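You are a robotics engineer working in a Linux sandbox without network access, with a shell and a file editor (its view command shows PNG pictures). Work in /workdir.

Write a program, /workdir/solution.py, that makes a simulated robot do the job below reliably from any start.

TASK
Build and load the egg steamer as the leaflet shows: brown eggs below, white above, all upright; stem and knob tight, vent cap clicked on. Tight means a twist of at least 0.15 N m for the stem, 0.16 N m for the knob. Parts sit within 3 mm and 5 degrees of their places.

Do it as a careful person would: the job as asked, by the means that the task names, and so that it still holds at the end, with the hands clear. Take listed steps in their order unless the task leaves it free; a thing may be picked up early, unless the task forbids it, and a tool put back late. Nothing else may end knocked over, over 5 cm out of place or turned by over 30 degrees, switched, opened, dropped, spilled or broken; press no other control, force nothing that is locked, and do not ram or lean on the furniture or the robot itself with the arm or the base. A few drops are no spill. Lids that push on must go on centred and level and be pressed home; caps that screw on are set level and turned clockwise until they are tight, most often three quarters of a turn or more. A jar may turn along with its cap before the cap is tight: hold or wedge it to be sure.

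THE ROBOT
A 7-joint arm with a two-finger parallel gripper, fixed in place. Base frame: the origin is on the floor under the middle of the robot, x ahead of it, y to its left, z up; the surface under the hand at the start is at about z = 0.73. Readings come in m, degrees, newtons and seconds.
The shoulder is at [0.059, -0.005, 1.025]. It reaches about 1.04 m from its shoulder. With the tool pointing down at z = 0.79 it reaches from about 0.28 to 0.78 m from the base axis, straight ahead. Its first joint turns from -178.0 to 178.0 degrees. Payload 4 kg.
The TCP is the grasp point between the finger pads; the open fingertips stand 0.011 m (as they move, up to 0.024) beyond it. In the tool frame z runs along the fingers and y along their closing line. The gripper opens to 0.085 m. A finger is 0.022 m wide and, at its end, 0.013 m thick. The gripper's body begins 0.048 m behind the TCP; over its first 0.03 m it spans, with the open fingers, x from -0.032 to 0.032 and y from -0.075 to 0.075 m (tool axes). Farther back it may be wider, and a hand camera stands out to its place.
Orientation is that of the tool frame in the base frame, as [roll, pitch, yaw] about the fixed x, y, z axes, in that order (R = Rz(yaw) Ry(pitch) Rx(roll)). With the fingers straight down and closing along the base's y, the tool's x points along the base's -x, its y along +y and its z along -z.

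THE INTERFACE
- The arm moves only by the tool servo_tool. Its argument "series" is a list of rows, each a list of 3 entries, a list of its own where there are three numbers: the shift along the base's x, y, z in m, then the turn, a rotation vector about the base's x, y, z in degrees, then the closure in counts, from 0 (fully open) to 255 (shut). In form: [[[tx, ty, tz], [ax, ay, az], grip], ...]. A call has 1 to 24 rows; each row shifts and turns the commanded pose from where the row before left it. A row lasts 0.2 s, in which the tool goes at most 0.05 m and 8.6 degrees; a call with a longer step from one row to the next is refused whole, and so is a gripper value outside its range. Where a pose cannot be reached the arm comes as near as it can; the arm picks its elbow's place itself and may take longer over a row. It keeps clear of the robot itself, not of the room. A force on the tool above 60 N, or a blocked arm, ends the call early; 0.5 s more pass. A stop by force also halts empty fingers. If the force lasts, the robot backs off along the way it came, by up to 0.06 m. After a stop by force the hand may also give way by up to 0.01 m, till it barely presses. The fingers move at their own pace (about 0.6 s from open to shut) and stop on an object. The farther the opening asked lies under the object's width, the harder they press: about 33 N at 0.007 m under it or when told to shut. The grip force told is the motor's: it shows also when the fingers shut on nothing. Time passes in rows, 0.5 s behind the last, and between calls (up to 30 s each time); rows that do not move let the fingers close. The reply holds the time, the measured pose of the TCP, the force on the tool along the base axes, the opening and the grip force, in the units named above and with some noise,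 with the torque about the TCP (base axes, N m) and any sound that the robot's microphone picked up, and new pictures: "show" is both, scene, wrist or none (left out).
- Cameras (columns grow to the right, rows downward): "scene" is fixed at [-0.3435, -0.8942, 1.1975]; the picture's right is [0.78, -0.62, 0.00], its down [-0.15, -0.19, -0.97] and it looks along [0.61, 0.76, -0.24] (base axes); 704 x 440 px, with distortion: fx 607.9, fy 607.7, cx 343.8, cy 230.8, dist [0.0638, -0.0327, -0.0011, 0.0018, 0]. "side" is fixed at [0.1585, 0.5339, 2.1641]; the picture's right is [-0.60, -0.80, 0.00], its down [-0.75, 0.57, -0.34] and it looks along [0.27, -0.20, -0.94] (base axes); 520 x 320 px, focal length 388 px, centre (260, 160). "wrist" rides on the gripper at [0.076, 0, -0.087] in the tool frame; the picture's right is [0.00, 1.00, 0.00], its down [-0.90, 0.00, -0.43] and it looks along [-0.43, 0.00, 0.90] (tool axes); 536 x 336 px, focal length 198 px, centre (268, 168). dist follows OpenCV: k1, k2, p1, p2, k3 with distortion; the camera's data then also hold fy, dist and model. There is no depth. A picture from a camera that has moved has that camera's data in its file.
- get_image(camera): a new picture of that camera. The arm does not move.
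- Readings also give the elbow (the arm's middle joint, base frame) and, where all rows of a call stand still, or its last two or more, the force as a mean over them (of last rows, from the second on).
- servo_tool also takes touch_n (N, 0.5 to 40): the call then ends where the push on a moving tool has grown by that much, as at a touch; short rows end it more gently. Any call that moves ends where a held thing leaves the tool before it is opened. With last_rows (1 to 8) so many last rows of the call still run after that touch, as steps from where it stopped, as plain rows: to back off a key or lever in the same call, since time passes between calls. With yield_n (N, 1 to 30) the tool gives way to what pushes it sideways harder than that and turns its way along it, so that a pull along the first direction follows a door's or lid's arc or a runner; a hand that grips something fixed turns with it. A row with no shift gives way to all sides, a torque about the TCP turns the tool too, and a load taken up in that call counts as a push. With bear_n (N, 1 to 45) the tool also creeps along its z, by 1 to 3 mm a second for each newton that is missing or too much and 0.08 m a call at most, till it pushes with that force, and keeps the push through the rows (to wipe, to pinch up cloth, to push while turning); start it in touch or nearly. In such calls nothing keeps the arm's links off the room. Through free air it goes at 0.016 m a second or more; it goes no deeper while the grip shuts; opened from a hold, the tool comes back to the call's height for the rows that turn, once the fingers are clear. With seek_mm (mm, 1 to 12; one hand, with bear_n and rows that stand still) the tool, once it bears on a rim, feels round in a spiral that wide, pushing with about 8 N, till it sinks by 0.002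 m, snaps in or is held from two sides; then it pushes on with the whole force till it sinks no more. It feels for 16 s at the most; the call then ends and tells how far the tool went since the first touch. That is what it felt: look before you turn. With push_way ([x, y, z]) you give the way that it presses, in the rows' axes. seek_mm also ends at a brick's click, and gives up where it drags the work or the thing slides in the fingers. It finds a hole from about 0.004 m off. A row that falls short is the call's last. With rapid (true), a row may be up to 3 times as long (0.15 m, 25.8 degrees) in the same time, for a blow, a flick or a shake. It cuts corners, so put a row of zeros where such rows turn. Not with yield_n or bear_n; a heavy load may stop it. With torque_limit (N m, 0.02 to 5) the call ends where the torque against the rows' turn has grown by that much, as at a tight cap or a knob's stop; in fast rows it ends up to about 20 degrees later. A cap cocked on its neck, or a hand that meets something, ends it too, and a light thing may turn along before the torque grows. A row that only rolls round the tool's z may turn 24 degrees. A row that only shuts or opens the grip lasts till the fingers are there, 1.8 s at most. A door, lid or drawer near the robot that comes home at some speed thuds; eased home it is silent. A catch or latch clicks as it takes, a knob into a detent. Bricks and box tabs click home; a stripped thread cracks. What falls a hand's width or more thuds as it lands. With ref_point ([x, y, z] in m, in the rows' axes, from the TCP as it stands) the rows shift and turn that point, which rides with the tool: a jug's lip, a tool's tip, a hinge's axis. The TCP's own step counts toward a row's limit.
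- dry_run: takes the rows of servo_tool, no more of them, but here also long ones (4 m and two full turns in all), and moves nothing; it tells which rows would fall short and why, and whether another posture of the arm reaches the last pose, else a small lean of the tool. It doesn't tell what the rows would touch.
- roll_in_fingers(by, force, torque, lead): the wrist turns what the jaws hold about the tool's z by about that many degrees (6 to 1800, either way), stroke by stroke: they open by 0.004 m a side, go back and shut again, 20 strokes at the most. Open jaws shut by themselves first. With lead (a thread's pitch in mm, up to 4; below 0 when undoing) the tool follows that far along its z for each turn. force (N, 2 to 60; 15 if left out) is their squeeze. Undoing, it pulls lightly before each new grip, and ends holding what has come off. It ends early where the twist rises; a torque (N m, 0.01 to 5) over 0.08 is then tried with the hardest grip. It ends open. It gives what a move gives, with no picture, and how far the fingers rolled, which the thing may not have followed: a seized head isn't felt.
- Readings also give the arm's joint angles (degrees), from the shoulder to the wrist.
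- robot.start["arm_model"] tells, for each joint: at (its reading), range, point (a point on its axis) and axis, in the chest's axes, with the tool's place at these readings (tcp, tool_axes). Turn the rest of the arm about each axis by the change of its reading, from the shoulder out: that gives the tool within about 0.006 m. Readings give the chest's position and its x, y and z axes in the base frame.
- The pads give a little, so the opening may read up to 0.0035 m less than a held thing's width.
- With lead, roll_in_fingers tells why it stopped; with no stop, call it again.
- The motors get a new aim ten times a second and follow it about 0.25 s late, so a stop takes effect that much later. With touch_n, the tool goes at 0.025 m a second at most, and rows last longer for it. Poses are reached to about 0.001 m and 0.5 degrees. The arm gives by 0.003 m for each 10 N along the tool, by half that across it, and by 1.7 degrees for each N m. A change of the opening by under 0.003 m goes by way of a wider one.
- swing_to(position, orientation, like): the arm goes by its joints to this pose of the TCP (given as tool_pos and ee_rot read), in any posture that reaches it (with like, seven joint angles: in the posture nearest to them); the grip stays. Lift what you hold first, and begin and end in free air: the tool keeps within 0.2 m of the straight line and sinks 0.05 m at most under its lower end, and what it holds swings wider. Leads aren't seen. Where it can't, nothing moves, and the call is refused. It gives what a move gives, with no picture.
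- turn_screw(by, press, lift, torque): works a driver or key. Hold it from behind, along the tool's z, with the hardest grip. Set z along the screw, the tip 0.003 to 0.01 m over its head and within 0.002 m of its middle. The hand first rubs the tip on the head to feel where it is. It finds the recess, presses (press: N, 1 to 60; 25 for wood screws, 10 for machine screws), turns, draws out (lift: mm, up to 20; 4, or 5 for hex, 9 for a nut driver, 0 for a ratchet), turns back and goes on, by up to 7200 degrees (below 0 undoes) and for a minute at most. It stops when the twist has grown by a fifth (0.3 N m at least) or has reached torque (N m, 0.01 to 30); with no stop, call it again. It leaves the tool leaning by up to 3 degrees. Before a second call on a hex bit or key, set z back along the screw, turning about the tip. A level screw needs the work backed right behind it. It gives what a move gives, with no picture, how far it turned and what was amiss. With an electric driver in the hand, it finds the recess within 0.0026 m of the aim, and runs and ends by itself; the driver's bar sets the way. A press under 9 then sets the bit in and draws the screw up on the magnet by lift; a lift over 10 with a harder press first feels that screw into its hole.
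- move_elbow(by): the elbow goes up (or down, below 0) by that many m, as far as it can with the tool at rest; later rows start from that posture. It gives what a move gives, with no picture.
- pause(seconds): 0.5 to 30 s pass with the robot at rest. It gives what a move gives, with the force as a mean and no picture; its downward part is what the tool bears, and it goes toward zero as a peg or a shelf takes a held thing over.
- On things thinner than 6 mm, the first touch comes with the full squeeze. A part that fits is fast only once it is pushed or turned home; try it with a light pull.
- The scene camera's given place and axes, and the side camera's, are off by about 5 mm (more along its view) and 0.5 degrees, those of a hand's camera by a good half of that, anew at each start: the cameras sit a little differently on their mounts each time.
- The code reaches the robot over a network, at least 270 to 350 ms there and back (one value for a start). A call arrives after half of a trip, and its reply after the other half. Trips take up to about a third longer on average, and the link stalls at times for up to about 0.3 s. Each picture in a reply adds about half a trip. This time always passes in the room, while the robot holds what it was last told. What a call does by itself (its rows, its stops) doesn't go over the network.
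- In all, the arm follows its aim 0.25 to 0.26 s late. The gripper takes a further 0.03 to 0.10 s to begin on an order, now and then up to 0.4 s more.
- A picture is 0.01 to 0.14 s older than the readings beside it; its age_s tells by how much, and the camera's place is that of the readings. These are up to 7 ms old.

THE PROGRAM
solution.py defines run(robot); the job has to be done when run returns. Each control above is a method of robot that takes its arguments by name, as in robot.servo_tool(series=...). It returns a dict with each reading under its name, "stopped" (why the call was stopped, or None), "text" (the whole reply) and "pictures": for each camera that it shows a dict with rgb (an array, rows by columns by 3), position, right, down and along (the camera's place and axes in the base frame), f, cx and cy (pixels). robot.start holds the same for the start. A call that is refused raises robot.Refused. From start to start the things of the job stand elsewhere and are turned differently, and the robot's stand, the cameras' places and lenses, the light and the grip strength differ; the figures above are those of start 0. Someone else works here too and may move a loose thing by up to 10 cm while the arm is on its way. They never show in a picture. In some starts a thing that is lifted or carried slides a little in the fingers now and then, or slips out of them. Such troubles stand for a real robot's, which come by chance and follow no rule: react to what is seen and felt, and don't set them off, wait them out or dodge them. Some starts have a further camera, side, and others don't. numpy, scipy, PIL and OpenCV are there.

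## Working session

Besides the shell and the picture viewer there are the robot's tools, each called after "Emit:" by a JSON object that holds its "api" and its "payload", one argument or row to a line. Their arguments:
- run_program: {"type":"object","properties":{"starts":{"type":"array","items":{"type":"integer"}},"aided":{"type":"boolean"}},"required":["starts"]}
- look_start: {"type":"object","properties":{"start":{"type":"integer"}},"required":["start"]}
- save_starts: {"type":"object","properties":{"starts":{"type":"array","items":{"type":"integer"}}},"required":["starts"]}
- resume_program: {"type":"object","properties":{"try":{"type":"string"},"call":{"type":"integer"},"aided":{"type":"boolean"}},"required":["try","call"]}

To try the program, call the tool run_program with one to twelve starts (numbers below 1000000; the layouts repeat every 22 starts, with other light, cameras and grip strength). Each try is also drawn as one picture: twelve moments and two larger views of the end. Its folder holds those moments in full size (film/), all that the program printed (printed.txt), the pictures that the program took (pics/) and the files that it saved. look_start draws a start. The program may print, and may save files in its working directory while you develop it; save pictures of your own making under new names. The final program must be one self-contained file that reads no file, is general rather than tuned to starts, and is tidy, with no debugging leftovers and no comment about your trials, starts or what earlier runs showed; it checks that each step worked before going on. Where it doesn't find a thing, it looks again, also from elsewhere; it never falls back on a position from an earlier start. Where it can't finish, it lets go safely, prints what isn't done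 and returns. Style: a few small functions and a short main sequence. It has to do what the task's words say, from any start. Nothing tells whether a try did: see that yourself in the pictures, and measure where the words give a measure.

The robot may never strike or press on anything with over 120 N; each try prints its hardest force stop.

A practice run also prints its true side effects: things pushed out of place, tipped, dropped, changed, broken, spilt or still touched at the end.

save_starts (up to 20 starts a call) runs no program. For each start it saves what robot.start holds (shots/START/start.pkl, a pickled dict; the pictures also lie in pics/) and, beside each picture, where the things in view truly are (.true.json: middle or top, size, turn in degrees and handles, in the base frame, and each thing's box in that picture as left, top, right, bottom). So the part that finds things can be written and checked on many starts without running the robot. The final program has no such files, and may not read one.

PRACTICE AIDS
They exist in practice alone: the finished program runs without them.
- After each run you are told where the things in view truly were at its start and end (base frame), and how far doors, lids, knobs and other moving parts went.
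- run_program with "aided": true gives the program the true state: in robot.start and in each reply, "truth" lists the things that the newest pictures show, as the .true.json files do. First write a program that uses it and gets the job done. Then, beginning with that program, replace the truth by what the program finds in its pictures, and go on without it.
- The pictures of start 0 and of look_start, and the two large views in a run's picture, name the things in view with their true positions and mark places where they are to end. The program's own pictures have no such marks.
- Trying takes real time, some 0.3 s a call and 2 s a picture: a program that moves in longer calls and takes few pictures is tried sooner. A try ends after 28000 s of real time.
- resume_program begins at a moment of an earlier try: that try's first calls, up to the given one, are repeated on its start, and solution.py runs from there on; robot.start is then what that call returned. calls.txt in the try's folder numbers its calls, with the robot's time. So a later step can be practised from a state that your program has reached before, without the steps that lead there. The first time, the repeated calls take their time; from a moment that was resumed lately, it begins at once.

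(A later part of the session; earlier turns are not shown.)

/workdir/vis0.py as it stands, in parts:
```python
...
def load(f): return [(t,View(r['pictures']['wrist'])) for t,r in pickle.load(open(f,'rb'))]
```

```bash
cd /workdir && mkdir -p src && cat > src/arm.py <<'E'
import cv2
import numpy as np
from scipy.spatial.transform import Rotation

UP = np.array([0.0, 0.0, 1.0])
SHOULDER = np.array([0.06, 0.0, 1.025])
UPPER_ARM, FOREARM, HAND = 0.42, 0.314, 0.3095
CAMERA = np.array([0.076, 0.0, -0.087])


class Trouble(Exception):
    """A step did not work."""


def wrap(angle, period=360):
    return (angle + period / 2) % period - period / 2


def unit(v):
    return v / np.maximum(np.linalg.norm(v, axis=-1, keepdims=True), 1e-12)


def level(angle):
    a = np.radians(angle)
    return np.stack([np.cos(a), np.sin(a), np.zeros_like(a)], -1)


def bearing(v):
    return np.degrees(np.arctan2(v[..., 1], v[..., 0]))


def azimuth(p):
    return bearing(p - SHOULDER)


def between(a, b):
    return np.degrees(np.arctan2(np.linalg.norm(np.cross(a, b), axis=-1), (a * b).sum(-1)))


def spin(vector):
    return Rotation.from_rotvec(vector, degrees=True).as_matrix()


def turn_of(axes):
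    return Rotation.from_matrix(axes).as_rotvec(degrees=True)


def turn_onto(a, b):
    return unit(np.cross(a, b)) * between(a, b)


def hand_axes(heading, tilt=0.0, toward=None):
    """Fingers down with the camera toward `heading`, then tilted to point toward `toward`."""
    toward = heading if toward is None else toward
    return spin(tilt * level(toward - 90.0)) @ spin(heading * UP) @ np.diag([1.0, -1.0, -1.0])


def joints(pos, axes):
    """The wrist's distance and the joint angles of the plain elbow-up posture."""
    wrist = pos - HAND * axes[:, 2] - SHOULDER
    far = np.linalg.norm(wrist)
    span = np.clip(far, 0.15, UPPER_ARM + FOREARM - 1e-6)
    shoulder = between(wrist, UP) - np.degrees(np.arccos((UPPER_ARM**2 + span**2 - FOREARM**2) / (2 * UPPER_ARM * span)))
    elbow = np.degrees(np.arccos((span**2 - UPPER_ARM**2 - FOREARM**2) / (2 * UPPER_ARM * FOREARM)))
    hinge = level(bearing(wrist) + 90.0)
    forearm = spin((shoulder + elbow) * hinge) @ UP
    bend = unit(np.cross(forearm, axes[:, 2]))
    roll = np.degrees(np.arctan2(np.cross(hinge, bend) @ forearm, hinge @ bend))
    twist = np.degrees(np.arctan2(bend @ axes[:, 0], -bend @ axes[:, 1]))
    return far, np.array([bearing(wrist), shoulder, 0.0, elbow, roll, between(forearm, axes[:, 2]), twist])


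def strain(pos, axes):
    """0 for an easy pose, 1 or more for one at the limits of the arm."""
    far, q = joints(pos, axes)
    over = [(far - 0.68) / 0.045, (0.33 - far) / 0.07, (40 - q[5]) / 25, (q[5] - 95) / 18,
            (abs(q[4]) - 40) / 50, (abs(q[6]) - 110) / 55]
    return float((np.maximum(over, 0) ** 2).sum())


def route(start, end):
    """Poses that ease from one pose to another round the robot, never through the wrist's stop."""
    ends = []
    for pos, axes in (start, end):
        own = spin(-azimuth(pos) * UP) @ axes
        lean = turn_onto(-UP, own[:, 2])
        ends.append([np.hypot(*(pos - SHOULDER)[:2]), azimuth(pos), pos[2], bearing(spin(-lean) @ own[:, 0]), *lean])
    a, b = np.array(ends)
    length = np.linalg.norm((b - a)[:3] * [1, np.radians(max(a[0], b[0])), 1])
    turn = abs(b[1] - a[1] + b[3] - a[3]) + np.linalg.norm((b - a)[4:]) + abs(b[1] - a[1]) * 0.6
    count = int(max(length / 0.03, turn / 5.3)) + 1
    share = np.linspace(0, 1, count + 1)[1:, None]
    return [(c[0] * level(c[1]) + [*SHOULDER[:2], c[2]], spin(c[1] * UP) @ spin(c[4:]) @ hand_axes(c[3]))
            for c in a + (b - a) * share**2 * (3 - 2 * share)]


class Arm:
    def __init__(self, robot):
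        self.robot, self.grip = robot, 0
        self.read(robot.start)

    def read(self, reply):
        self.reply, self.width = reply, reply["width"]
        self.pos = np.array(reply["tool_pos"])
        self.axes = Rotation.from_euler("xyz", reply["ee_rot"], degrees=True).as_matrix()
        return reply["stopped"]

    def follow(self, poses, **options):
        """Runs through the poses; returns why the arm stopped early, if it did."""
        steps = [[(p - q).tolist(), turn_of(a @ b.T).tolist(), self.grip]
                 for (p, a), (q, b) in zip(poses, [(self.pos, self.axes)] + poses)]
        for first in range(0, len(steps), 24):
            stopped = self.read(self.robot.servo_tool(series=steps[first:first + 24], **options))
            if stopped:
                return stopped

    def go(self, pos, axes=None, within=0.006):
        axes = self.axes if axes is None else axes
        for _ in range(3):
            stopped = self.follow(route((self.pos, self.axes), (pos, axes)))
            if stopped:
                raise Trouble(f"the arm was stopped: {stopped}")
            if np.linalg.norm(self.pos - pos) < within and np.linalg.norm(turn_of(self.axes @ axes.T)) < 2:
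                return
        raise Trouble("the arm did not reach a pose")

    def swing(self, pos, axes):
        self.read(self.robot.swing_to(position=pos.tolist(), like=joints(pos, axes)[1].tolist(),
                                      orientation=Rotation.from_matrix(axes).as_euler("xyz", degrees=True).tolist()))
E
cat > src/collect.py <<'E'

import pickle
LOG=[]
def snap(a,tag):
    r=a.robot.get_image(camera='wrist');r['pose']=a.reply;LOG.append((tag,r))
    print(tag,a.reply['t'],np.round(a.reply['joint angles']).astype(int),joints(a.pos,a.axes)[1].round().astype(int),round(strain(a.pos,a.axes),2))
def polar(r,az,z): return r*level(az)+[0.06,0,z]
def look_pose(target,heading,side,height=0.95):
    best=None
    for tilt in range(0,45,10):
        R=hand_axes(heading,tilt,azimuth(target))
        ray=R@(np.array([-0.43,0,0.903])+0.3*np.array([0.903,0,0.43])+side*np.array([0,1,0]))
        p=target-R@CAMERA
        p=p+ray*(height-p[2])/ray[2]
        c=strain(p,R)+tilt/200
        if best is None or c<best[0]:best=c,p,R
    return best[1:]
def run(robot):
    a=Arm(robot)
    try:
        a.go(np.r_[a.pos[:2],max(a.pos[2],1.06)])
        a.swing(polar(0.42,75.,1.15),hand_axes(75.,30))
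        for az in np.arange(75.,-106,-30):
            a.go(polar(0.42,az,1.15),hand_axes(az,30));snap(a,'wide')
        T={}
        for t,r in LOG:
            for x in r['truth']:
                if x['name'] in('steamer pan','egg rack','large egg','steamer dome','stem','knob','vent cap'):T[x['name'],tuple(x['centre'])]=np.array(x['centre'])
        A=[azimuth(p) for p in T.values()]
        for az in np.linspace(min(A),max(A),5):
            a.go(polar(0.58,az,1.03),hand_axes(az,22));snap(a,'survey')
        rack=min([p for k,p in T.items() if k[0]=='egg rack'],key=lambda p:np.hypot(*p[:2]));c=azimuth(rack)
        for h,s in [(90,0.4),(90,-0.4),(0,0),(-90,0.4),(-90,-0.4)]:
            a.go(*look_pose(rack,c+h,s));snap(a,'cal')
        eggs=sorted([k for k in T if k[0]=='large egg'],key=lambda k:k[1][2])
        for k in sorted([k for k in T if k[0]!='large egg']+[eggs[0],eggs[-1]],key=lambda k:-azimuth(T[k])):
            for s in (0.4,-0.4):
                a.go(*look_pose(T[k],azimuth(T[k]),s,0.95 if k[0]!='steamer dome' else 1.0));snap(a,k[0])
    except Trouble as e: print('TROUBLE',e,a.reply['text'])
    pickle.dump(LOG,open('log.pkl','wb'))
E
cat src/arm.py src/collect.py > solution.py
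python3 -c "
from src.arm import *
import pickle
np.set_printoptions(precision=1,suppress=True)
for t,r in pickle.load(open('runs/013_start1/log.pkl','rb')):
    p=r['pose'];R=Rotation.from_euler('xyz',p['ee_rot'],degrees=True).as_matrix()
    print(t,p['joint angles'],joints(np.array(p['tool_pos']),R)[1],round(strain(np.array(p['tool_pos']),R),2))
"
```

```text
wide [57.6, -5.3, -1.8, 95.8, -0.4, 69.6, 0.5] [60.  -5.3  0.  95.7 -0.  69.7 -0.1] 0.0
wide [37.9, -6.1, 15.6, 96.5, 2.6, 69.4, -2.6] [20.2 -5.5  0.  96.  -0.2 69.5 -0.3] 0.0
wide [22.2, -8.4, 36.2, 97.2, 6.9, 69.5, -6.8] [-20.5  -5.6   0.   96.2   0.5  69.2   0.4] 0.0
wide [4.6, -12.5, 51.4, 97.4, 14.7, 70.9, -14.6] [-59.9  -5.5   0.   96.1  -0.   69.3  -0. ] 0.0
survey [11.0, 12.3, 47.1, 95.5, -9.0, 76.1, 10.7] [-26.6  10.4   0.   94.1  -0.3  75.4  -0.3] 0.0
survey [33.8, 10.7, 31.6, 95.3, -5.7, 75.4, 6.7] [ 8.1 10.3  0.  94.3 -0.1 75.2 -0.1] 0.0
survey [59.5, 10.1, 14.1, 94.9, -2.4, 75.2, 2.9] [48.1 10.3  0.  94.3 -0.2 75.2 -0.1] 0.0
survey [59.4, 23.2, 12.8, 82.3, -7.7, 50.3, 5.9] [51.  23.2  0.  81.8 -0.  50.1 -0. ] 0.0
survey [40.2, 26.2, 20.4, 78.2, -14.1, 52.7, 10.5] [27.6 25.9  0.  77.4  0.8 51.8  0.7] 0.0
survey [21.1, 21.6, 26.8, 86.0, -15.4, 50.4, 12.4] [ 2.8 20.8  0.  85.1  0.4 49.2  0.5] 0.0
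survey [2.4, 18.4, 37.5, 92.8, -18.2, 48.4, 15.3] [-24.9  16.7   0.   91.7  -0.2  46.6  -0.3] 0.0
cal [19.4, 50.2, 2.5, 64.5, -2.4, 45.2, 80.9] [18.4 50.3  0.  64.2 -0.4 45.3 79.1] 0.0
cal [16.3, 42.5, -2.2, 99.6, -33.2, -2.6, 33.9] [  17.9   42.4    0.    99.5 -171.4    2.  -171.7] 10.48
cal [36.7, 55.6, 44.7, 65.0, -46.6, 55.0, -52.8] [ 17.3  50.6   0.   63.5   0.1  46.1 -79.2] 0.0
```

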